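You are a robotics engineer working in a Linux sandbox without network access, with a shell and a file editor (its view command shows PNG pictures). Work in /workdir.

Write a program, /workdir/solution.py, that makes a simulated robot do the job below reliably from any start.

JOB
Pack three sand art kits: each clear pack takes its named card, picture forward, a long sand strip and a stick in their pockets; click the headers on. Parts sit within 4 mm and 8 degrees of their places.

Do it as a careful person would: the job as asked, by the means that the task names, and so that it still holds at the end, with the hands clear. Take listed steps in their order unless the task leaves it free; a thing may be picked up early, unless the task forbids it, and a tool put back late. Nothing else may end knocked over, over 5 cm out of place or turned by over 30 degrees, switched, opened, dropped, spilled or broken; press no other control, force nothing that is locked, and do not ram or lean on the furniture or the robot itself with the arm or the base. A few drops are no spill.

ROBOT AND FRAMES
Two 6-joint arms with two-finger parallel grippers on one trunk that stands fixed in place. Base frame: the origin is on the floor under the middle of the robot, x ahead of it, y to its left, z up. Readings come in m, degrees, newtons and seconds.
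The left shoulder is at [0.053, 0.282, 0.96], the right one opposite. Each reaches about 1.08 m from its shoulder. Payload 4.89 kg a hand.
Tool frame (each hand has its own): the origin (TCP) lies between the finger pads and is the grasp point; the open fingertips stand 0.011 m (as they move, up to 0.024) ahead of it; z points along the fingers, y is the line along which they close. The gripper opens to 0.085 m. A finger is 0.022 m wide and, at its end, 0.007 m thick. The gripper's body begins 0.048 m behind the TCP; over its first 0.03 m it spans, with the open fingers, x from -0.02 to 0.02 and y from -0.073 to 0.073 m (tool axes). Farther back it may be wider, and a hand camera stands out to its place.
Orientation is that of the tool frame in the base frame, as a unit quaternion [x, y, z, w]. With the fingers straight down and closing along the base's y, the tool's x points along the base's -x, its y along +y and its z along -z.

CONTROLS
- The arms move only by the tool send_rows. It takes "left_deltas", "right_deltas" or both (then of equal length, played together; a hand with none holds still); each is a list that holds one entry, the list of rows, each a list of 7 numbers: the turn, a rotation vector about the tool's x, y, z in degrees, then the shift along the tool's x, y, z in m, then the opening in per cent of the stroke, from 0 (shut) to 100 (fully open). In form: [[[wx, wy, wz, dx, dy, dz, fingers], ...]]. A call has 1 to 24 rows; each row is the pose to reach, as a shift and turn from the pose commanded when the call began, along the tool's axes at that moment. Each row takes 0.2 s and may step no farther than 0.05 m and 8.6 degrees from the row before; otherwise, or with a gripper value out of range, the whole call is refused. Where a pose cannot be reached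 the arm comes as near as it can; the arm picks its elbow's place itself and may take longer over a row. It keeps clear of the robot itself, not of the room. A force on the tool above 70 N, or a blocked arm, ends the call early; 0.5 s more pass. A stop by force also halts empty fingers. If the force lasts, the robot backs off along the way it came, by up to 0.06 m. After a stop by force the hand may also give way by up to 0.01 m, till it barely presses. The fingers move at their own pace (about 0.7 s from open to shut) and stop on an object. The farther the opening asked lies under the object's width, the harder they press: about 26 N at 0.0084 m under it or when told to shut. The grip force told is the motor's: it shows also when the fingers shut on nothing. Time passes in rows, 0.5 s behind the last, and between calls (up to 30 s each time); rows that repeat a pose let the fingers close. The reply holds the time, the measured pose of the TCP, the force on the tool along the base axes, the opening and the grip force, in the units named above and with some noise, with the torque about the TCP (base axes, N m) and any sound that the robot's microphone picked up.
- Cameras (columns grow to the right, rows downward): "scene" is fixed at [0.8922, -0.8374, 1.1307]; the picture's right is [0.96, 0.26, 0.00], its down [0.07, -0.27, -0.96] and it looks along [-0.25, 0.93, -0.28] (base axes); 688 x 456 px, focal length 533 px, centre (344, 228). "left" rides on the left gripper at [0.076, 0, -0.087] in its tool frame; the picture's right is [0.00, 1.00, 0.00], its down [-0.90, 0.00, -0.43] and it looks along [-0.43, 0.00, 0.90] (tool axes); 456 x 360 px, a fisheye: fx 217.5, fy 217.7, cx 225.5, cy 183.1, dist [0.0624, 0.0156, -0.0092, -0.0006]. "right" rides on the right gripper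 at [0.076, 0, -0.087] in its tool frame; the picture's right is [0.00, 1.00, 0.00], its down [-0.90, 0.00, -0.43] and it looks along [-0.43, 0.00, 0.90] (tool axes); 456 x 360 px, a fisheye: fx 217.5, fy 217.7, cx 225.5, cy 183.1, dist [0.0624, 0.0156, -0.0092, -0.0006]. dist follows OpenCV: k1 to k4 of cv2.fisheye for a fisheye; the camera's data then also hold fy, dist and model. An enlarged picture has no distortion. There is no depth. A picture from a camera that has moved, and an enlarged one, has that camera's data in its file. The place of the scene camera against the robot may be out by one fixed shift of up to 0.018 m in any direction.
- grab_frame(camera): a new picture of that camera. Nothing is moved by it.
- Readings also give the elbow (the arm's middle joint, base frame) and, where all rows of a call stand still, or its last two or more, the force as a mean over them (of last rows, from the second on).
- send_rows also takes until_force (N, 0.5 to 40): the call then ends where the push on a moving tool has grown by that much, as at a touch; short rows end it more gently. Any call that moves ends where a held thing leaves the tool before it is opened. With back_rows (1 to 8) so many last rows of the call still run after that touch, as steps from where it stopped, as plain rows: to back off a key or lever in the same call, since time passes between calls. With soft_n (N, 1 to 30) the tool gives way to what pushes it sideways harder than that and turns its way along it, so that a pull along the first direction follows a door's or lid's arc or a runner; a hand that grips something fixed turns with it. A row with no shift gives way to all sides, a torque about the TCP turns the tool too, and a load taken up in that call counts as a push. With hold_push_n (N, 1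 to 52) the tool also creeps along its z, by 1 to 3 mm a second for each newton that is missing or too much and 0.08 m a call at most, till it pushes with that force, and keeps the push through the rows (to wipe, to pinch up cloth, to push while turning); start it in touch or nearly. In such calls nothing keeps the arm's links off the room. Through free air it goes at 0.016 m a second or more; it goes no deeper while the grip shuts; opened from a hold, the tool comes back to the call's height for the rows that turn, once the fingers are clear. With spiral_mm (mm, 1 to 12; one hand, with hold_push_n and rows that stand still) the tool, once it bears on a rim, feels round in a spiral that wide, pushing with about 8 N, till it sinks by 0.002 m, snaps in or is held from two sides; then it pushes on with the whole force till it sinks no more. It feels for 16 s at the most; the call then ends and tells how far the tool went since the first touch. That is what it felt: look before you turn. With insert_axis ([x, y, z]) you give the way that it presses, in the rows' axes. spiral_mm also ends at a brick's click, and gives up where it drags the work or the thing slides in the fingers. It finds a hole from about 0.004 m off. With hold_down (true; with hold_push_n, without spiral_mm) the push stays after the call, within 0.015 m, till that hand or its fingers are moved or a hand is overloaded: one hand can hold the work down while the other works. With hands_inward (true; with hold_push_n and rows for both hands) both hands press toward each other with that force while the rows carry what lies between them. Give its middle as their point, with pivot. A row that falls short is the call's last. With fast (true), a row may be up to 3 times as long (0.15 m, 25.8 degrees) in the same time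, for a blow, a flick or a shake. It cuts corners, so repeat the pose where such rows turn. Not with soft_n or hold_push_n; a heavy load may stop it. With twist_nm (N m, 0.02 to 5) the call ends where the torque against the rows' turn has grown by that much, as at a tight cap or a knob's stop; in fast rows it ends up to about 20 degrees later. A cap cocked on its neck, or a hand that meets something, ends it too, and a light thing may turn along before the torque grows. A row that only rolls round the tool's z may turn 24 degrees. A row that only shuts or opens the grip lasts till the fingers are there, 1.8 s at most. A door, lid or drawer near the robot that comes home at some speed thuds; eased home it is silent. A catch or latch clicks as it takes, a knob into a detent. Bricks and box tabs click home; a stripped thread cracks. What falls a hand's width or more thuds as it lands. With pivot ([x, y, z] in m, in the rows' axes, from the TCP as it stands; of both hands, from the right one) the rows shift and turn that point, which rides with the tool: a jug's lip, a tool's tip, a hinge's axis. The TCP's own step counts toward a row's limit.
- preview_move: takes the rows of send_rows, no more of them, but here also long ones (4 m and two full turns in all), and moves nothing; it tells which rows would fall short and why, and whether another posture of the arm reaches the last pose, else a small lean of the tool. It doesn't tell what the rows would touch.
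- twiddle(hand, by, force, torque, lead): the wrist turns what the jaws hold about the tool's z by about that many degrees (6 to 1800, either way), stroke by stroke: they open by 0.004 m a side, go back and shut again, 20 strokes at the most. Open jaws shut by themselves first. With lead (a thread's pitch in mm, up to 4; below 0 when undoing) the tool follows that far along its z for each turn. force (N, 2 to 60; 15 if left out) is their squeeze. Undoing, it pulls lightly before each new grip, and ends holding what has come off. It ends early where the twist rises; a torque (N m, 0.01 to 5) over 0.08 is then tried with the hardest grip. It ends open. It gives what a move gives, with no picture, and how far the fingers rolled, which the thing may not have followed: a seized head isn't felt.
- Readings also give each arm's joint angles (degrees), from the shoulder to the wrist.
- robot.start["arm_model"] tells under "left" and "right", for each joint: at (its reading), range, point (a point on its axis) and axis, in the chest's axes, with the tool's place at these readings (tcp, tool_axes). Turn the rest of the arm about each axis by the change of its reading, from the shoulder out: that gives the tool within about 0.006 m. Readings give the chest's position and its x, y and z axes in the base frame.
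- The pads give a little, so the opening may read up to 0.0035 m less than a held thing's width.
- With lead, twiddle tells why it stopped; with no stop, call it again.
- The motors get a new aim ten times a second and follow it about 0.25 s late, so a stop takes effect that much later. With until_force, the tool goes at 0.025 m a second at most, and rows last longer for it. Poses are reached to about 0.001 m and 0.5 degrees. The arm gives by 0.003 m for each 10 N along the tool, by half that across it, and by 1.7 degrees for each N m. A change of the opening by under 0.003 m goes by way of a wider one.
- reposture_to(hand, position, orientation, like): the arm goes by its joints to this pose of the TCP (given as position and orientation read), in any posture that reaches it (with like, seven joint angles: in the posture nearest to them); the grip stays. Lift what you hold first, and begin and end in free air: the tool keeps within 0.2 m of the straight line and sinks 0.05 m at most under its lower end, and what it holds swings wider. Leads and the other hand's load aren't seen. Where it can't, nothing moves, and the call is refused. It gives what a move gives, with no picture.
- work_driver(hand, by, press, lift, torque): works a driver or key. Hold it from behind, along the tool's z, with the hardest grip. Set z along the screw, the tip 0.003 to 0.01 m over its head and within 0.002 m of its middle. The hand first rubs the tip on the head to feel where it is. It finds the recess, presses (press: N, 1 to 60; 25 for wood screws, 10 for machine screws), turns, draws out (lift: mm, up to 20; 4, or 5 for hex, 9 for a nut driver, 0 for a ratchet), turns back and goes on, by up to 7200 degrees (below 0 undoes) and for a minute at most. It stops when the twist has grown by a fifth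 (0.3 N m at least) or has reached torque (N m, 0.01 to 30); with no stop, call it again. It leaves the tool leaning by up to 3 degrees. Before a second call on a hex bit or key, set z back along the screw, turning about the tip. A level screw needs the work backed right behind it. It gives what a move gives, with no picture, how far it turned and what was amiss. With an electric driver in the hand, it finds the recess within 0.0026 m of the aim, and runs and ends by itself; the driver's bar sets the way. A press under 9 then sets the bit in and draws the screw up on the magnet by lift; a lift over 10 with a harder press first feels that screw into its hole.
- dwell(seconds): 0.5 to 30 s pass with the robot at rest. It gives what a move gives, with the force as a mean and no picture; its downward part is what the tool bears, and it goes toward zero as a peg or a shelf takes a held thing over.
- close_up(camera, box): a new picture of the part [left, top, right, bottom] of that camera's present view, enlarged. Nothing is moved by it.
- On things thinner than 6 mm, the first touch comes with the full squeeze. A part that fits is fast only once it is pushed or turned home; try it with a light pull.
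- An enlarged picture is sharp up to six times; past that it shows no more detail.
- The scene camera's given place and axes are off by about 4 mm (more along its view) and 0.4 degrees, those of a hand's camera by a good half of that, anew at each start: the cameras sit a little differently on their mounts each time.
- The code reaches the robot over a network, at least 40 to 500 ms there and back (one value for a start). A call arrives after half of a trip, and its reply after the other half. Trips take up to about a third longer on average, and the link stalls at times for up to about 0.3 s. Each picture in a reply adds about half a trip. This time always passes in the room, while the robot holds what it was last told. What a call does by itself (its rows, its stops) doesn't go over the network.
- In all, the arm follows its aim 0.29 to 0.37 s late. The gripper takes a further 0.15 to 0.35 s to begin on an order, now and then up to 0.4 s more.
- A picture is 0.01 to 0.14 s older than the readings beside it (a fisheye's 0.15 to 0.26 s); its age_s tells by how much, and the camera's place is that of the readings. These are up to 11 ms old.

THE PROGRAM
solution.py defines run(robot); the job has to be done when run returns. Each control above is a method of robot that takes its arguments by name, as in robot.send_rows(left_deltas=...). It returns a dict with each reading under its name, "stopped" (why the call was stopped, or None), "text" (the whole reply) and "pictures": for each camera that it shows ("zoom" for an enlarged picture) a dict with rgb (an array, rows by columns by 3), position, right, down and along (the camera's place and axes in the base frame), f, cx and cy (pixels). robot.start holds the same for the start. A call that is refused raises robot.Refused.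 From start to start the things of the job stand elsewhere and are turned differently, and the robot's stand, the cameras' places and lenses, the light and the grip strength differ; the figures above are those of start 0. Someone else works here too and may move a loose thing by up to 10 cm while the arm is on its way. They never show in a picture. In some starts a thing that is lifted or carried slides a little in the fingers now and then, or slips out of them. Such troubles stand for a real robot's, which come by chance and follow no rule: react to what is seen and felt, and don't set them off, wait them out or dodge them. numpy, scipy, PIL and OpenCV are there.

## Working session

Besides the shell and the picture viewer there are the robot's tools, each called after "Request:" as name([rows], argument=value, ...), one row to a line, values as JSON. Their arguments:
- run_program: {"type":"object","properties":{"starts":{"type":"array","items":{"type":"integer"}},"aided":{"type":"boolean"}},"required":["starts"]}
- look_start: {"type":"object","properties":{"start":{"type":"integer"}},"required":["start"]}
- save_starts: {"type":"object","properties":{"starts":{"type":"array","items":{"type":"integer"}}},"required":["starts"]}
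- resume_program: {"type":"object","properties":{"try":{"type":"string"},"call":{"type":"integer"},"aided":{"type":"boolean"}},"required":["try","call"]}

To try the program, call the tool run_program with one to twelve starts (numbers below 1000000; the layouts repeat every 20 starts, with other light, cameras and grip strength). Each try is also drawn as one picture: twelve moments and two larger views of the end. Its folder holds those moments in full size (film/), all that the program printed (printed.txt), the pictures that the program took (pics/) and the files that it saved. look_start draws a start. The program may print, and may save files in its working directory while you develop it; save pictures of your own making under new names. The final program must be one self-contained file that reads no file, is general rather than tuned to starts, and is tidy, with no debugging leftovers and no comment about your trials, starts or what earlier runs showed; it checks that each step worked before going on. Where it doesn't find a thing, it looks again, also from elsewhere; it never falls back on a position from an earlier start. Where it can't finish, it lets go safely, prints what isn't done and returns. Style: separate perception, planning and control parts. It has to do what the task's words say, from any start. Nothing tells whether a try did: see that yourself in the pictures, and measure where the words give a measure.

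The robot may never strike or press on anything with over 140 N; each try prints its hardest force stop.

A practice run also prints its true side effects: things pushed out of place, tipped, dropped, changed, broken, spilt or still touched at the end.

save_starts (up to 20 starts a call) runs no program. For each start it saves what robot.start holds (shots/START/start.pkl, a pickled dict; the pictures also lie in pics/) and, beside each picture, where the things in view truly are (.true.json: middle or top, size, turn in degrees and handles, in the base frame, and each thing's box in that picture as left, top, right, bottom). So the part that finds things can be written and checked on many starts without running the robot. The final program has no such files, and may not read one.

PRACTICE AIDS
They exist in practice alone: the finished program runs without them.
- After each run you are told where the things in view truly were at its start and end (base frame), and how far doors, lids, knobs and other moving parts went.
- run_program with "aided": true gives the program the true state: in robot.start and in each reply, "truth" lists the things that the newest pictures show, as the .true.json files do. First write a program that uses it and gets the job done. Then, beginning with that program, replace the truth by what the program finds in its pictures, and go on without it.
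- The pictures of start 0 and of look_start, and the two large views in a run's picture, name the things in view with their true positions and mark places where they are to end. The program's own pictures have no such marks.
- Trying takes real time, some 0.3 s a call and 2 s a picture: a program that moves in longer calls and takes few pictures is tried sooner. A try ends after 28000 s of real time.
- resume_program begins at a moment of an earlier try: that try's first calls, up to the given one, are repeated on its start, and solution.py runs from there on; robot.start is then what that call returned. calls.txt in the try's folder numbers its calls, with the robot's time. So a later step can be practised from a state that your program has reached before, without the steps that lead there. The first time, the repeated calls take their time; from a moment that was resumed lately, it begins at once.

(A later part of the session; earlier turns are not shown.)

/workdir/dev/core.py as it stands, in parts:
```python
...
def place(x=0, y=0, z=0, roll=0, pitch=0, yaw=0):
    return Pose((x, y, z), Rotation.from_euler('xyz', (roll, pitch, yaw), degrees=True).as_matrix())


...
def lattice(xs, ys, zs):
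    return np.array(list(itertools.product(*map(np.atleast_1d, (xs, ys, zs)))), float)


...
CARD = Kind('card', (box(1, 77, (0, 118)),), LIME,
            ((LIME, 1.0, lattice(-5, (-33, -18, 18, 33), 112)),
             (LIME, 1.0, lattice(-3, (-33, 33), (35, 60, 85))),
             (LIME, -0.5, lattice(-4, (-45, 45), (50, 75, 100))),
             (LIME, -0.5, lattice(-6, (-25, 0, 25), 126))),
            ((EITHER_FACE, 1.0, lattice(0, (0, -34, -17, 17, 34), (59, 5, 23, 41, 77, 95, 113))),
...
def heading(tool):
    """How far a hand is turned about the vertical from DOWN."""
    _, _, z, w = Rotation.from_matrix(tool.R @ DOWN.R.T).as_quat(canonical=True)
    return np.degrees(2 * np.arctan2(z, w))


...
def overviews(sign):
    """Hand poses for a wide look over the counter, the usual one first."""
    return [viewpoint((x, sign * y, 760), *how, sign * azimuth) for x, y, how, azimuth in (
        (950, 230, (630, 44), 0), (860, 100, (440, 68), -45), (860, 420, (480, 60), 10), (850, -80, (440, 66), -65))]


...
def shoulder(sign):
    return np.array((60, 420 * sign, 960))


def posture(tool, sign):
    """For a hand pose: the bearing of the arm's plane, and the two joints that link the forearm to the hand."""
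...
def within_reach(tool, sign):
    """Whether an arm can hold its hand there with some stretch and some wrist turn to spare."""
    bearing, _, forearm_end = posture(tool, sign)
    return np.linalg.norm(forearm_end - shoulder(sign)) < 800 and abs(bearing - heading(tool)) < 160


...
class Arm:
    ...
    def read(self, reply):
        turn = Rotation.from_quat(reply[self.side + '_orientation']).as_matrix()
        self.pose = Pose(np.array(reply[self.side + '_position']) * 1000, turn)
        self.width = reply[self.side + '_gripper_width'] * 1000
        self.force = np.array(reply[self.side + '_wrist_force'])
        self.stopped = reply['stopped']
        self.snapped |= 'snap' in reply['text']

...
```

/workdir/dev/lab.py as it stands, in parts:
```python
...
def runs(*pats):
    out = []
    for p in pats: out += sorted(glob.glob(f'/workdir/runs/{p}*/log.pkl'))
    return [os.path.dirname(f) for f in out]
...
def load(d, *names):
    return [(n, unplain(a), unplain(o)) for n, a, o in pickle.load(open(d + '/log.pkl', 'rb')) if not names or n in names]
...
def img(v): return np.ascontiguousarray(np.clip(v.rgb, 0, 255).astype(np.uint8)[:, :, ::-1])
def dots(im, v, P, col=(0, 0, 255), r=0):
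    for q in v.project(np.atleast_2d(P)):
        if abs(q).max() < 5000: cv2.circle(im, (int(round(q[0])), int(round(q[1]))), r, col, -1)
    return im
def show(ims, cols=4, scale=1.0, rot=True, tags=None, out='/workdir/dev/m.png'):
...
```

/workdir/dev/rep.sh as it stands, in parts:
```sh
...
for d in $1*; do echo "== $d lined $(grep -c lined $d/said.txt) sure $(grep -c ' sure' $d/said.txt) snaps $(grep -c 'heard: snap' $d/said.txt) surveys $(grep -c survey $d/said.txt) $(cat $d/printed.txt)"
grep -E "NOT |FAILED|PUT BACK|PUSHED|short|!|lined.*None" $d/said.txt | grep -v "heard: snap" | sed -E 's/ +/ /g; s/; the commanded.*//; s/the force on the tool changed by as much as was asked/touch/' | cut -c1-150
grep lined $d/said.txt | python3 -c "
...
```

```bash
cd /workdir/runs; for d in 022*; do echo == $d; grep -vE "lined|sink|^[0-9]+ +grip|heard: snap" $d/said.txt | sed -E 's/ +/ /g; s/; the commanded.*//; s/the force on the tool changed by as much as was asked/touch/' | cut -c1-190; done
```

```text
== 022_start200
67 ! right [684.9 278.1 916.4] 85.2 right hand out of reach, approached as far as the arm can: row 1 (row 1: joint 3 at its end (1 is at the shoulder); short by 0.027
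67 short right [ 684.9 278.1 916.4 -179.9 9.8 -168.1] [ 731.5 287. 937.3 -180. -3.5 -168. ]
118 choose card 0 None None
126 survey card 0 {'fish': [762.0, 420.0, 0.0], 'car': [818.0, 342.0, 0.0], 'deer': [707.0, 498.0, 0.0]}
126 choose card 0 0 [ 7.625e+02 4.197e+02 7.642e+02 -0.000e+00 -3.100e+00 1.000e-01]
140 take left True off [-0.8 -0.4 -1.1] 1.1 [ 0.8 0.5 -0.2]
185 sure card 0
190 choose card 1 0 [ 8.182e+02 3.415e+02 7.646e+02 -1.000e-01 -3.000e+00 1.000e-01]
198 take left True off [ 1.2 0.8 -0. ] 1.2 [ 0. 0.2 -0.2]
201 INJECTED DROP at [ 817.6 343.9 1038.3]
203 ! left [ 815.8 343.1 1037.1] 10.9 heard: thud
208 NOT HELD left 1 [ 815.8 343.1 1037.1] 0.3
208 AFTER DROP card 1 [62, 229, 148]
210 choose card 1 None None
219 survey card 0 {'deer': [706.0, 497.0, 0.0]}
219 choose card 1 None None
225 survey card 1 {}
225 choose card 1 None None
225 choose card 2 None None
234 survey card 0 {'deer': [707.0, 498.0, 0.0]}
234 choose card 2 0 [ 7.070e+02 4.979e+02 7.640e+02 -1.000e-01 -3.100e+00 4.000e-01]
248 take left True off [ 1.3 -0.1 1.8] 1.0 [0.3 0.2 0.4]
280 sure card 2
299 strays card [-60, 0, -27] 85 3 []
326 strays card [-60, 150, -27] 85 3 []
345 strays card [100, 0, -27] 85 3 []
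369 strays card [-60, -150, -27] 85 3 []
392 strays card [100, 150, -27] 85 3 []
418 strays card [-60, 300, -27] 85 3 [[22, 357, -8]]
444 strays card [22, 357, -8] 30 3 [[21, 359, -11]]
444 SEARCH card [23, 359, -9] [-84.2 78.8 -0. ]
444 truth [('car card', [23, 360, -9], 101)]
456 survey header 0 {0: [756.0, -224.0, -33.0], 1: [893.0, -308.0, 5.0], 2: [881.0, -174.0, -26.0]}
456 PINCH PLAN left 6 77 [ 778.7 476.7 788.6 -180. 11.2 95.8]
478 take left True off [-0.6 -0. 7.3] 76.7 [0.4 0. 0.8]
499 IDENTIFY 1
523 take right True off [ 1.1 -0.7 -1.2] 1.5 [0.7 4. 4.1]
527 short left [ 810.2 170.4 1108.7 -162.3 -30.9 -141. ] [ 811.3 166.2 1103.5 -163.4 -31.4 -141.3]
531 HAND OVER True
562 sure card 1
566 choose strip 0 None None
578 survey strip 0 {0: [762.0, -95.0, -0.0], 1: [822.0, -95.0, -0.0], 2: [702.0, -94.0, 0.0]}
578 choose strip 0 20 [ 7.016e+02 -9.450e+01 7.626e+02 2.000e-01 0.000e+00 5.000e-01]
589 take right True off [-0.8 -1.7 -0.9] 5.7 [-1.5 -0.8 -0.7]
619 sure strip 0
623 choose strip 1 0 [ 7.621e+02 -9.460e+01 7.624e+02 1.000e-01 -2.000e-01 -3.000e-01]
633 take right True off [-1.3 -0.2 0.2] 5.8 [-0.9 -0.3 -0.2]
661 sure strip 1
665 choose strip 2 0 [ 8.222e+02 -9.470e+01 7.624e+02 0.000e+00 -1.000e-01 -3.000e-01]
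674 take right True off [ 1.3 -1.2 0.8] 5.7 [-2.1 -0.4 -0.3]
676 INJECTED DROP at [822.2 -96.9 990.3]
678 ! right [823.2 -98. 989.1] 16.0 heard: thud
683 NOT HELD right 6 [823.3 -98. 989.1] 0.0
683 AFTER DROP strip 2 [66, -213, 100]
683 choose strip 2 None None
688 survey strip 0 {}
688 choose strip 2 None None
691 survey strip 1 {}
691 choose strip 2 None None
710 strays strip [100, -150, -27] 85 3 [[41, -211, -2]]
732 strays strip [41, -211, -2] 30 3 [[44, -210, -4]]
732 SEARCH strip [40, -210, -1] [179.8 90. 0. ]
732 truth [('long sand strip', [41, -210, 0], 90)]
743 survey header 0 {0: [756.0, -224.0, -33.0], 1: [881.0, -175.0, -26.0], 2: [893.0, -308.0, 5.0]}
743 PINCH PLAN None None None None
743 choose strip 2 None None
743 survey strip 0 {}
743 choose strip 2 None None
750 survey strip 2 {}
750 choose strip 2 None None
767 strays strip [100, -150, -27] 85 3 [[41, -211, -1]]
788 strays strip [41, -211, -1] 30 3 [[44, -210, -2]]
788 SEARCH strip [43, -210, 0] [-180. 90. 0.]
788 truth [('long sand strip', [41, -210, 0], 90)]
797 survey header 0 {0: [756.0, -225.0, -33.0], 1: [893.0, -309.0, 5.0], 2: [881.0, -175.0, -26.0]}
797 PINCH PLAN None None None None
797 choose strip 2 None None
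797 survey strip 0 {}
797 choose strip 2 None None
804 ! right [ 801. -18.7 1073.6] 85.1 right hand out of reach, approached as far as the arm can: row 13 (row 13: joint 3 at its end (1 is at the shoulder); short by 0.0
804 survey strip 3 {}
804 choose strip 2 None None
806 ! right [ 802.1 -19.3 1069.2] 85.1 right hand out of reach, approached as far as the arm can: row 2 (row 2: joint 3 at its end (1 is at the shoulder); short by 0.005
806 short right [ 802.1 -19.3 1069.2 -179.6 -1.4 -122.4] [857.9 -25.5 989.9 180. -15.5 80. ]
813 strays strip [100, -150, -27] 85 3 [[42, -209, -3]]
833 strays strip [42, -209, -3] 30 3 [[43, -210, -3]]
833 SEARCH strip [42, -210, -1] [-179.9 90. 0. ]
833 truth [('long sand strip', [41, -210, 0], 90)]
842 survey header 0 {0: [893.0, -309.0, 5.0], 1: [756.0, -225.0, -33.0], 2: [881.0, -175.0, -26.0]}
842 PINCH PLAN None None None None
842 choose strip 2 None None
842 survey strip 0 {}
842 choose strip 2 None None
842 survey strip 4 {}
842 choose strip 2 None None
864 strays strip [100, -150, -27] 85 3 [[41, -211, -2]]
884 strays strip [41, -211, -2] 30 3 [[44, -209, -2]]
884 SEARCH strip [42, -210, -1] [-180. 90. 0.]
884 truth [('long sand strip', [41, -210, 0], 90)]
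893 survey header 0 {0: [881.0, -175.0, -26.0], 1: [756.0, -224.0, -33.0], 2: [893.0, -308.0, 5.0]}
893 PINCH PLAN None None None None
893 choose strip 2 None None
893 survey strip 0 {}
893 choose strip 2 None None
900 survey strip 5 {}
900 choose strip 2 None None
919 strays strip [100, -150, -27] 85 3 [[41, -210, -2]]
938 strays strip [41, -210, -2] 30 3 [[43, -210, -3]]
938 SEARCH strip [43, -210, 0] [180. 90. 0.]
938 truth [('long sand strip', [41, -210, 0], 90)]
946 survey header 0 {0: [756.0, -225.0, -33.0], 1: [881.0, -175.0, -26.0], 2: [893.0, -309.0, 5.0]}
946 PINCH PLAN None None None None
946 choose strip 2 None None
946 survey strip 0 {}
946 choose strip 2 None None
951 survey strip 6 {}
951 choose strip 2 None None
968 strays strip [100, -150, -27] 85 3 [[40, -211, 0]]
987 strays strip [40, -211, 0] 30 3 [[43, -210, -3]]
987 SEARCH strip [43, -210, -1] [-180. 90. 0.]
987 truth [('long sand strip', [41, -210, 0], 90)]
996 survey header 0 {0: [881.0, -175.0, -26.0], 1: [756.0, -224.0, -33.0], 2: [893.0, -308.0, 5.0]}
996 PINCH PLAN None None None None
996 choose strip 2 None None
1000 survey strip 0 {}
1000 choose strip 2 None None
1004 survey strip 7 {}
1004 choose strip 2 None None
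1006 ! right [ 802.1 -18.5 1073.8] 85.1 right hand out of reach, approached as far as the arm can: row 1 (row 1: joint 3 at its end (1 is at the shoulder); short by 0.005
1006 short right [ 8.0210e+02 -1.8500e+01 1.0738e+03 -1.7950e+02 -1.0000e+00 -1.1530e+02] [857.9 -25.5 989.9 180. -15.5 80. ]
1013 strays strip [100, -150, -27] 85 3 [[42, -213, 2]]
1035 strays strip [42, -213, 2] 30 3 [[43, -210, -3]]
1035 SEARCH strip [40, -210, -1] [179.8 90. 0. ]
1035 truth [('long sand strip', [41, -210, 0], 90)]
1045 survey header 0 {0: [756.0, -224.0, -33.0], 1: [881.0, -175.0, -26.0], 2: [893.0, -308.0, 5.0]}
1045 PINCH PLAN None None None None
1045 choose stick 0 None None
1057 survey stick 0 {0: [822.0, -137.0, 0.0], 1: [762.0, -137.0, 0.0], 2: [702.0, -137.0, 0.0]}
1057 choose stick 0 10 [ 702.4 -136.7 763.6 2. 1.6 0. ]
1070 take right True off [1.1 0.5 1.6] 3.4 [-0.2 0.6 0. ]
1072 INJECTED DROP at [ 702.7 -146.3 1009.3]
1075 ! right [ 701.3 -146. 1010. ] 12.8 heard: thud
1080 NOT HELD right 3 [ 701.4 -146. 1009.9] 0.0
1080 AFTER DROP stick 0 [-53, -260, 120]
1080 choose stick 0 None None
1092 survey stick 0 {0: [823.0, -136.0, 0.0], 1: [762.0, -137.0, 0.0], 2: [703.0, -137.0, 0.0]}
1092 choose stick 0 10 [ 702.7 -137.2 764. -5.1 -5.2 0. ]
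1103 take right False off [-0.7 0.3 -2.7] 24.9 [ 0.6 -0.2 0.1]
1107 FETCH FAILED
1107 choose stick 0 None None
1119 survey stick 0 {0: [822.0, -136.0, 0.0], 1: [762.0, -137.0, 0.0], 2: [703.0, -137.0, 0.0]}
1119 choose stick 0 10 [ 702.8 -136.9 764.1 -4.8 -5.6 0. ]
1132 take right True off [-1.8 0.4 -0.2] 2.8 [-0.1 -0.2 0. ]
1157 sure stick 0
1160 choose stick 1 0 [ 762.2 -136.5 763.7 2.2 2. 0. ]
1168 take right False off [-0.7 2.4 -2.6] 24.6 [ 0. 0.6 -0.5]
1172 FETCH FAILED
1172 choose stick 1 None None
1184 survey stick 0 {0: [823.0, -136.0, 0.0], 1: [763.0, -137.0, 0.0]}
1184 choose stick 1 0 [ 762.5 -136.5 763.7 2.2 1.8 0. ]
1196 take right True off [-0. 0.3 0.3] 3.2 [-0.2 -0.3 0.8]
1222 sure stick 1
1226 choose stick 2 0 [ 822.7 -136.5 763.7 2.2 1.8 0. ]
1235 take right True off [-0. -0.4 1. ] 3.2 [-2.2 0.1 0.2]
1262 sure stick 2
1267 choose header 0 15 [ 756. -224.2 759.1 0. 0. -32.7]
1277 FETCH FAILED
1277 choose header 0 None None
1281 survey header 0 {0: [712.0, -295.0, -32.0], 1: [893.0, -308.0, 5.0], 2: [881.0, -174.0, -26.0]}
1281 choose header 0 15 [ 711.9 -295.4 759.5 0. 0. -32.3]
1295 take right False off [ 0.8 0.1 -2.7] 13.3 [-0.2 0.1 0. ]
1300 FETCH FAILED
1300 choose header 0 None None
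1303 survey header 0 {0: [712.0, -295.0, -32.0], 1: [893.0, -308.0, 5.0], 2: [881.0, -174.0, -26.0]}
1303 choose header 0 15 [ 711.6 -295.3 759.4 0. 0. -32.3]
1319 take right True off [-0.7 1.5 0.3] 3.7 [-0.7 0.8 -0.3]
1321 INJECTED DROP at [ 708.7 -301.6 958.6]
1323 ! right [ 710.3 -302.3 955.3] 12.8 heard: thud
1328 NOT HELD right 3 [ 710.3 -302.3 955.3] 0.1
1328 AFTER DROP header 0 [-48, -416, 65]
1328 choose header 0 None None
1332 survey header 0 {0: [881.0, -175.0, -26.0], 1: [711.0, -295.0, -35.0], 2: [893.0, -308.0, 5.0]}
1332 choose header 0 15 [ 710.6 -294.8 758.8 0. 0. -35.4]
1347 take right True off [-0.1 0.7 0.5] 3.7 [-0.9 -0.2 0.6]
1375 sure header 0
1379 choose header 1 0 [ 881.4 -174.7 759.2 0. 0. -26.3]
1392 take right True off [ 1.2 -1.4 -0.4] 3.5 [0.2 0.6 0.6]
1418 sure header 1
== 022_start203
29 choose card 0 None None
36 survey card 0 {'fish': [662.0, 269.0, 0.0], 'deer': [606.0, 348.0, 0.0], 'car': [717.0, 191.0, 0.0]}
36 choose card 0 0 [ 6.616e+02 2.694e+02 7.640e+02 -0.000e+00 -3.000e+00 1.000e-01]
49 take left False off [-0.7 -0.3 -2.1] 22.6 [-0.5 0.5 -0.3]
53 FETCH FAILED
53 choose card 0 None None
62 survey card 0 {'fish': [663.0, 270.0, 0.0], 'car': [719.0, 191.0, 0.0], 'deer': [607.0, 348.0, 0.0]}
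62 choose card 0 0 [ 6.630e+02 2.700e+02 7.638e+02 1.000e-01 -3.300e+00 3.000e-01]
77 take left True off [-0.1 -0.5 0.3] 1.0 [ 0. -0.2 -0.4]
79 INJECTED DROP at [ 662.9 271.8 1003.9]
86 NOT HELD left 1 [ 660.9 273.1 1038.8] 0.1
86 AFTER DROP card 0 [8, 307, 148]
86 choose card 0 None None
95 survey card 0 {'car': [718.0, 191.0, 0.0], 'deer': [607.0, 348.0, 0.0]}
95 choose card 0 None None
101 survey card 1 {}
101 choose card 0 None None
101 choose card 1 None None
110 survey card 0 {'deer': [606.0, 348.0, 0.0], 'car': [718.0, 191.0, 0.0]}
110 choose card 1 0 [ 7.178e+02 1.913e+02 7.641e+02 -1.000e-01 -3.000e+00 2.000e-01]
124 take left True off [-2.3 0. -0.3] 1.3 [ 0.2 0.4 -0.2]
152 sure card 1
156 choose card 2 0 [ 6.064e+02 3.476e+02 7.638e+02 -1.000e-01 -4.900e+00 1.000e-01]
166 take left True off [-0.2 0. 0.2] 1.4 [ 0.2 -0.2 -0.6]
196 sure card 2
219 strays card [-60, 0, -27] 85 3 []
245 strays card [-60, 150, -27] 85 3 []
264 strays card [100, 0, -27] 85 3 []
290 strays card [-60, -150, -27] 85 3 []
316 strays card [100, 150, -27] 85 3 []
342 strays card [-60, 300, -27] 85 3 [[-50, 305, -13]]
368 strays card [-50, 305, -13] 30 3 [[-49, 305, -13]]
368 SEARCH card [-53, 305, -15] [-179.8 101. 0. ]
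368 truth [('fish card', [-52, 305, -15], 101)]
378 survey header 0 {0: [781.0, -375.0, 2.0], 1: [652.0, -443.0, 12.0], 2: [796.0, -261.0, -3.0]}
378 PINCH PLAN left 11 77 [ 587.2 269. 779.4 -180. 11. -179.8]
396 ! left [584.9 268.3 789.3] 85.4 stopped in row 14 (left hand): touch
396 take left False off [ 0.4 -0.6 -10.2] 85.4 [-0.5 -0.6 1.1]
399 choose card 0 None None
401 survey card 0 {}
401 choose card 0 None None
404 survey card 2 {}
404 choose card 0 None None
425 strays card [-60, 300, -27] 85 3 [[-50, 305, -13]]
451 strays card [-50, 305, -13] 30 3 [[-52, 306, -15]]
451 SEARCH card [-53, 305, -16] [-179.8 101. 0. ]
451 truth [('fish card', [-52, 305, -15], 101)]
461 survey header 0 {0: [781.0, -375.0, 2.0], 1: [652.0, -443.0, 12.0], 2: [796.0, -261.0, -3.0]}
461 PINCH PLAN left 14 77 [ 616.6 269. 784.8 -180. 1. -179.8]
476 ! left [615.9 269.8 791.9] 85.4 stopped in row 17 (left hand): touch
477 take left True off [ 0.2 2.3 -10.3] 75.2 [-0.7 3.4 6.8]
483 NOT HELD left 77 [615.5 268.5 811.1] 73.2
483 choose card 0 None None
486 survey card 0 {}
486 choose card 0 None None
490 ! left [ 800.9 19.4 1071.7] 85.3 left hand out of reach, approached as far as the arm can: row 13 (row 13: joint 3 at its end (1 is at the shoulder); short by 0.00
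490 survey card 3 {}
490 choose card 0 None None
509 strays card [-60, 300, -27] 85 3 [[-51, 305, -14]]
538 strays card [-51, 305, -14] 30 3 [[-50, 306, -16]]
538 SEARCH card [-53, 305, -15] [-179.7 101.2 0. ]
538 truth [('fish card', [-52, 305, -15], 101)]
551 survey header 0 {0: [781.0, -375.0, 2.0], 1: [652.0, -443.0, 12.0], 2: [796.0, -261.0, -3.0]}
551 PINCH PLAN left 15 77 [ 629.4 269.2 787.7 -180. 11.2 -179.7]
571 take left True off [-1.7 -0.4 7.1] 76.7 [0.9 1.9 2. ]
592 IDENTIFY 0
616 take right True off [-1.8 0.1 0.5] 2.3 [-1.4 2.4 1.5]
627 HAND OVER True
659 sure card 0
663 choose strip 0 None None
676 survey strip 0 {0: [662.0, -246.0, -1.0], 1: [601.0, -245.0, 1.0], 2: [723.0, -246.0, -0.0]}
676 choose strip 0 0 [ 6.012e+02 -2.454e+02 7.627e+02 1.000e-01 1.000e-01 5.000e-01]
687 take right True off [-0.2 -0.7 -0.2] 5.7 [-0.1 0. -0.6]
713 sure strip 0
718 choose strip 1 0 [ 6.618e+02 -2.458e+02 7.626e+02 1.000e-01 -2.000e-01 -6.000e-01]
726 take right True off [-0. -0.3 -0.5] 5.8 [-1. 0.4 -0.3]
729 INJECTED DROP at [ 661.7 -247.9 955.7]
735 NOT HELD right 6 [ 662. -248.3 990.8] 0.0
735 AFTER DROP strip 1 [6, -212, 100]
735 choose strip 1 None None
748 survey strip 0 {0: [662.0, -245.0, 0.0], 1: [722.0, -246.0, 0.0]}
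748 choose strip 1 0 [ 6.617e+02 -2.454e+02 7.623e+02 -1.000e-01 -4.000e-01 4.000e-01]
760 take right True off [-0.5 1.3 -0.7] 5.4 [ 0.1 -0.6 0.6]
783 sure strip 1
788 choose strip 2 0 [ 7.224e+02 -2.458e+02 7.621e+02 0.000e+00 -2.000e-01 1.000e-01]
796 take right True off [ 0.6 -1.6 -0.7] 5.7 [-1.7 0.1 -0.1]
820 sure strip 2
825 choose stick 0 None None
837 survey stick 0 {0: [722.0, -288.0, 0.0], 1: [662.0, -288.0, 0.0], 2: [602.0, -287.0, 0.0]}
837 choose stick 0 0 [ 602. -287.3 763.7 2.6 1.8 0. ]
848 take right True off [0.2 0.1 0.9] 3.2 [-1.3 -1.1 1.3]
876 sure stick 0
880 choose stick 1 0 [ 662. -287.8 763.7 2.1 1.8 0. ]
889 take right True off [ 0.3 -0.5 0.4] 3.3 [-1.3 -0.2 -0.3]
892 INJECTED DROP at [ 662.5 -293.3 976. ]
898 NOT HELD right 3 [ 661.9 -293.2 1010.3] 0.1
898 AFTER DROP stick 1 [7, -258, 121]
898 choose stick 1 None None
910 survey stick 0 {0: [722.0, -288.0, 0.0]}
910 choose stick 1 0 [ 721.5 -287.8 763.7 2. 2.1 0. ]
922 take right True off [-0.5 0.3 -0.7] 3.3 [-0.6 0.1 0. ]
948 sure stick 1
953 choose stick 2 None None
965 survey stick 0 {}
965 choose stick 2 None None
979 survey stick 1 {}
979 choose stick 2 None None
1000 strays stick [100, -150, -27] 85 3 []
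1024 strays stick [-60, -150, -27] 85 3 [[32, -145, -19]]
1042 strays stick [32, -145, -19] 30 3 []
1068 strays stick [100, -300, -27] 85 3 [[14, -293, -25]]
1088 strays stick [14, -293, -25] 30 3 [[12, -294, -24]]
1088 SEARCH stick [13, -293, -25] [162.5 90. 0. ]
1088 truth [('long bamboo stick', [13, -292, -26], 90)]
1097 survey header 0 {0: [781.0, -375.0, 2.0], 1: [652.0, -443.0, 12.0], 2: [796.0, -261.0, -3.0]}
1097 PINCH PLAN right 1 3 [ 678. -331.8 785.3 180. -0. 162.5]
1112 ! right [ 678.1 -330.8 784.2] 11.7 stopped in row 22 (right hand): touch
1117 NOT HELD right 3 [ 678.9 -329.8 786.4] 0.0
1120 take right False off [-0.3 2.2 -1.2] 11.8 [-0.2 -0.9 -0.9]
1124 choose stick 2 None None
1132 survey stick 0 {}
1132 choose stick 2 None None
1141 survey stick 2 {}
1141 choose stick 2 None None
1164 strays stick [-60, -300, -27] 85 3 [[14, -295, -25]]
1192 strays stick [14, -295, -25] 30 3 [[15, -296, -26]]
1192 SEARCH stick [15, -296, -24] [162.5 90. 0. ]
1192 truth [('long bamboo stick', [12, -294, -26], 90)]
1200 survey header 0 {0: [781.0, -375.0, 2.0], 1: [652.0, -443.0, 12.0], 2: [795.0, -261.0, -3.0]}
1200 PINCH PLAN right 1 3 [ 661.3 -328.5 786.1 180. 0. 162.5]
1219 ! right [ 661.7 -328.1 784.2] 12.3 stopped in row 22 (right hand): touch
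1224 NOT HELD right 3 [ 662. -327.8 786.4] 0.2
1226 take right False off [-0.5 0.9 -0.5] 12.1 [ 0. -0.2 0.4]
1230 choose stick 2 None None
1238 survey stick 0 {}
1238 choose stick 2 None None
1242 ! right [ 801.7 -17.1 1068.1] 84.8 right hand out of reach, approached as far as the arm can: row 14 (row 14: joint 3 at its end (1 is at the shoulder); short by 0.0
1252 survey stick 3 {}
1252 choose stick 2 None None
1275 strays stick [-60, -300, -27] 85 3 [[14, -294, -26]]
1292 strays stick [14, -294, -26] 30 3 [[14, -294, -27]]
1292 SEARCH stick [14, -295, -25] [162.7 90. 0. ]
1292 truth [('long bamboo stick', [13, -294, -26], 90)]
1301 survey header 0 {0: [781.0, -376.0, 2.0], 1: [652.0, -443.0, 12.0], 2: [796.0, -261.0, -3.0]}
1301 PINCH PLAN right 9 3 [ 691.4 -337.1 785.2 180. -0. 162.7]
1321 ! right [ 691.9 -336.2 784.1] 12.2 stopped in row 21 (right hand): touch
1326 NOT HELD right 3 [ 692.3 -336.2 786.3] 0.1
1328 take right False off [-0.6 1.1 -1.4] 12.2 [-0.3 -0.2 0. ]
1332 choose stick 2 None None
1340 survey stick 0 {}
1340 choose stick 2 None None
1349 survey stick 4 {}
1349 choose stick 2 None None
1372 strays stick [-60, -300, -27] 85 3 [[14, -290, -26]]
1391 strays stick [14, -290, -26] 30 3 [[16, -292, -25]]
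1391 SEARCH stick [16, -292, -25] [163.2 90. 0. ]
1391 truth [('long bamboo stick', [13, -290, -26], 90)]
1400 survey header 0 {0: [781.0, -376.0, 2.0], 1: [652.0, -443.0, 12.0], 2: [796.0, -261.0, -3.0]}
1400 PINCH PLAN right 13 3 [ 705.1 -337.2 785.2 180. -0. 163.2]
1414 ! right [ 704.2 -337.8 784.2] 12.0 stopped in row 22 (right hand): touch
1416 take right True off [ 0.9 -1.9 0.8] 2.7 [0.1 0.5 0.1]
1422 ! right [ 702.6 -336.5 1027.6] 0.0 heard: thud | stopped in row 11 (right hand): the held thing left the tool
1422 short right [ 702.6 -336.5 1027.6 180. 0. 163.2] [ 705.1 -337.2 1026.6 180. -0. 163.2]
1425 NOT HELD right 3 [ 702.7 -336.5 1027.7] 0.0
1425 choose stick 2 None None
1433 survey stick 0 {}
1433 choose stick 2 None None
1448 survey stick 5 {}
1448 choose stick 2 None None
1472 strays stick [100, -300, -27] 85 3 [[144, -335, 5]]
1495 strays stick [144, -335, 5] 30 3 [[145, -335, 3]]
1495 SEARCH stick [144, -336, 2] [173.5 54. 0. ]
1495 truth [('long bamboo stick', [148, -336, 2], 125)]
1502 survey header 0 {0: [781.0, -376.0, 2.0], 1: [652.0, -444.0, 12.0], 2: [796.0, -261.0, -3.0]}
1502 PINCH PLAN right 25 3 [ 798.9 -370.9 817.7 180. -16. 173.5]
1519 ! right [ 800.1 -370.8 822.3] 12.2 stopped in row 18 (right hand): touch
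1524 NOT HELD right 3 [ 800.1 -370.8 822.3] 0.1
1525 take right False off [ 0.2 0.2 -4.8] 11.9 [0.4 0.3 0.7]
1529 choose stick 2 None None
1538 survey stick 0 {}
1538 choose stick 2 None None
1547 survey stick 6 {}
1547 choose stick 2 None None
1571 strays stick [100, -300, -27] 85 3 [[140, -332, 2]]
1595 strays stick [140, -332, 2] 30 3 [[144, -333, -1]]
1595 SEARCH stick [143, -334, -3] [ -8.3 120.9 0. ]
1595 truth [('long bamboo stick', [144, -334, -1], 121)]
1604 survey header 0 {0: [769.0, -371.0, 7.0], 1: [652.0, -443.0, 12.0], 2: [796.0, -261.0, -3.0]}
1604 PINCH PLAN right 24 3 [ 811.7 -371.1 802.4 180. -10.9 171.7]
1624 take right True off [ 0.5 -0. 6.1] 2.8 [ 0. -0.3 0.3]
1642 take left True off [ 1.4 -1.9 -1.6] 3.8 [-1.9 -3.3 2.9]
1651 HAND OVER True
1678 sure stick 2
1682 choose header 0 0 [ 652.2 -443.1 759.2 0. 0. 12.5]
1699 take right True off [-1.3 -0. 0.2] 3.6 [ 0.2 0.2 -0.2]
1724 sure header 0
1728 choose header 1 0 [ 769. -371.2 758.6 0. 0. 7. ]
1740 take right True off [-0.1 -0. -0.1] 3.7 [-0.9 0.2 -0.4]
1766 sure header 1
1770 choose header 2 0 [ 795.7 -261.4 758.7 0. 0. -2.8]
1782 take right True off [-0.2 -0.4 1.2] 3.8 [-0.3 0.1 -0.5]
1784 INJECTED DROP at [ 795.7 -262.5 953.1]
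1786 ! right [ 796.8 -260.2 986.9] 12.9 heard: thud
1791 NOT HELD right 3 [ 796.9 -260.2 986.9] 0.0
1791 AFTER DROP header 2 [140, -228, 67]
1791 choose header 2 None None
1795 survey header 0 {0: [798.0, -262.0, -2.0]}
1795 choose header 2 0 [ 797.9 -261.7 759.2 0. 0. -2.4]
1810 take right True off [-1. -0.3 -0.4] 3.3 [0.2 0. 1. ]
1833 sure header 2
```

View /workdir/runs/022_start203/film.png

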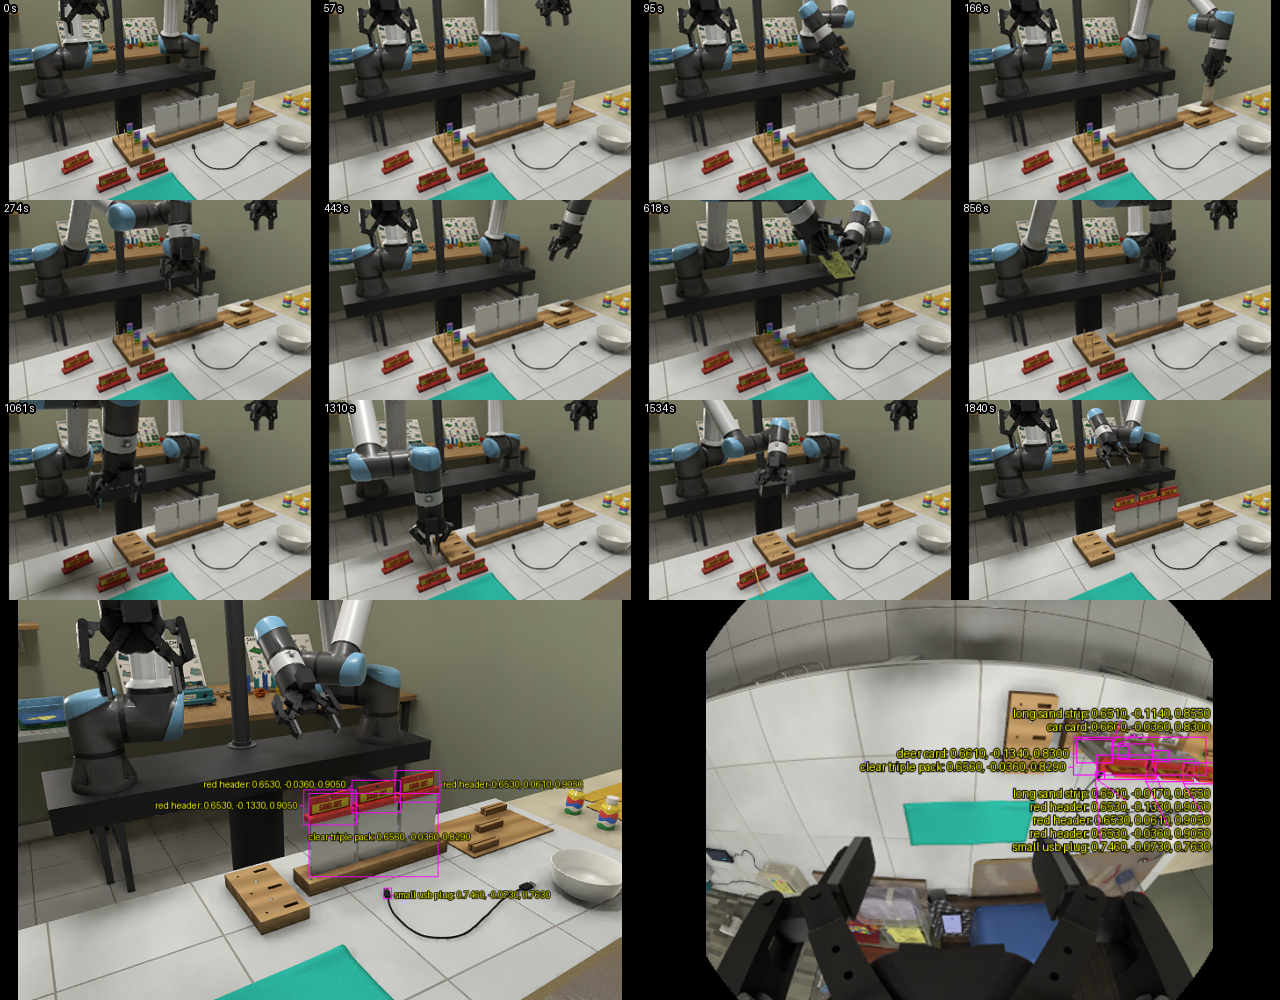

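```bash
cd /workdir/runs; for d in 022* 016_start2[89]* 019*; do echo $d $(ls $d/pics | grep -c png) $(stat -c '%y' $d/said.txt | cut -c12-19) $(stat -c '%y' $d/film.png | cut -c12-19) $(du -sh $d | cut -f1); done; stat -c '%y' ../solution.py; df -h /workdir | tail -1; du -sh /workdir/runs; grep -n "def grip\|def fetch" -A22 ../dev/src_v1/3_control.py | sed -n 25,60p
```

```text
022_start200 240 20:15:20 00:00:00 124M
022_start203 247 20:22:27 00:00:00 118M
016_start2[89]* 0
019_start100 90 19:21:58 00:00:00 46M
019_start101 60 19:20:41 00:00:00 31M
019_start103 66 19:19:47 00:00:00 34M
019_start107 62 19:19:42 00:00:00 33M
019_start113 57 19:19:38 00:00:00 29M
019_start116 64 19:19:46 00:00:00 33M
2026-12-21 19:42:01.330830038 +0000
/dev/vda        252G  3.1G   79G   4% /
1.6G	/workdir/runs
238:    def fetch(self, arm, kind, index, key, pick):
239-        """Grasp the part. Gives the pick as it was made, or None if the hand stayed empty."""
240-        arm.opening = opening = 13 if kind is HEADER else kind.thickness + 22
241-        if not (self.travel(arm, pick.way[-1]) and arm.move(*pick.way[-2::-1], pick.hover)):
242-            return None
243-        if kind is HEADER:
244-            pick = self.confirm_header(arm, index, key, pick)
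245-            if not pick:
246-                return None
247-        if arm.press(pick.grasp.p - arm.pose.p, force=6, pace=6):
248-            arm.grip(0)
249-            if arm.holds(kind):
250-                return pick
251-            arm.grip(opening)
252-        arm.move(pick.way[0], pace=15)
253-        return None
254-
255-    def confirm_header(self, arm, index, key, pick):
256-        """Headers stand loose: see from close by that this one is still where the pick expects it."""
257-        for _ in range(3):
258-            expected = self.waiting[HEADER][key]
259-            found = self.inspect_header(arm, expected)
260-            if not found:ls: cannot access '016_start2[89]*/pics': No such file or directory
stat: cannot statx '016_start2[89]*/said.txt': No such file or directory
stat: cannot statx '016_start2[89]*/film.png': No such file or directory
du: cannot access '016_start2[89]*': No such file or directory
```

```bash
cd /workdir/runs; sed -n 1,400p 022_start203/calls.txt | awk 'NR>0' | tail -5 | cut -c1-200; grep -n "111[0-9]\.\|112[0-2]\." 022_start203/calls.txt | cut -c1-220; grep -n "141[0-9]\." 022_start203/calls.txt | cut -c1-220
```

```text
396 893.5 s send_rows
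397 895.0 s send_rows
398 896.1 s dwell
399 897.3 s dwell
400 898.4 s dwell
486:486 1112.0 s send_rows
487:487 1113.9 s send_rows
488:488 1115.1 s dwell
489:489 1116.2 s dwell
490:490 1117.4 s dwell
491:491 1119.5 s send_rows
617:617 1414.5 s send_rows
618:618 1416.1 s send_rows
619:619 1418.4 s send_rows
```

```bash
cd /workdir/dev; cat > /tmp/e.py <<'E'
exec(open('/workdir/dev/lab.py').read())
for sign in (1,-1):
    for t in overviews(sign): 
        b,j,f=posture(t,sign); print(sign,t.p.round(),round(heading(t)),within_reach(t,sign),np.linalg.norm(f-shoulder(sign)).round())
L=load(runs('022_start203')[0],'spot_fallen')
print(len(L))
ims=[]
for n,a,o in L:
    if a[1] is CARD and a[3]==30:
        for v in a[0]:
            im=img(v)
            st=place(659,-35,787)
            for x,y in ((3,305),(59,227),(-53,383)):
                P=(st@place(x,y,-22))@lattice((-7.5,7.5),(-38,38),(-5,16))
                dots(im,v,P,r=2)
            ims.append(im)
        break
show(ims,cols=3,scale=1.2)
E
python3 /tmp/e.py
```

```text
1 [ 598.  230. 1142.] 0 True 534.0
1 [ 793.  167. 1076.] -45 True 769.0
1 [ 705.  393. 1094.] 10 True 632.0
1 [ 805.   16. 1073.] -65 False 825.0
-1 [ 598. -230. 1142.] 0 True 534.0
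-1 [ 793. -167. 1076.] 45 True 769.0
-1 [ 705. -393. 1094.] -10 True 632.0
-1 [ 805.  -16. 1073.] 65 False 825.0
26
```

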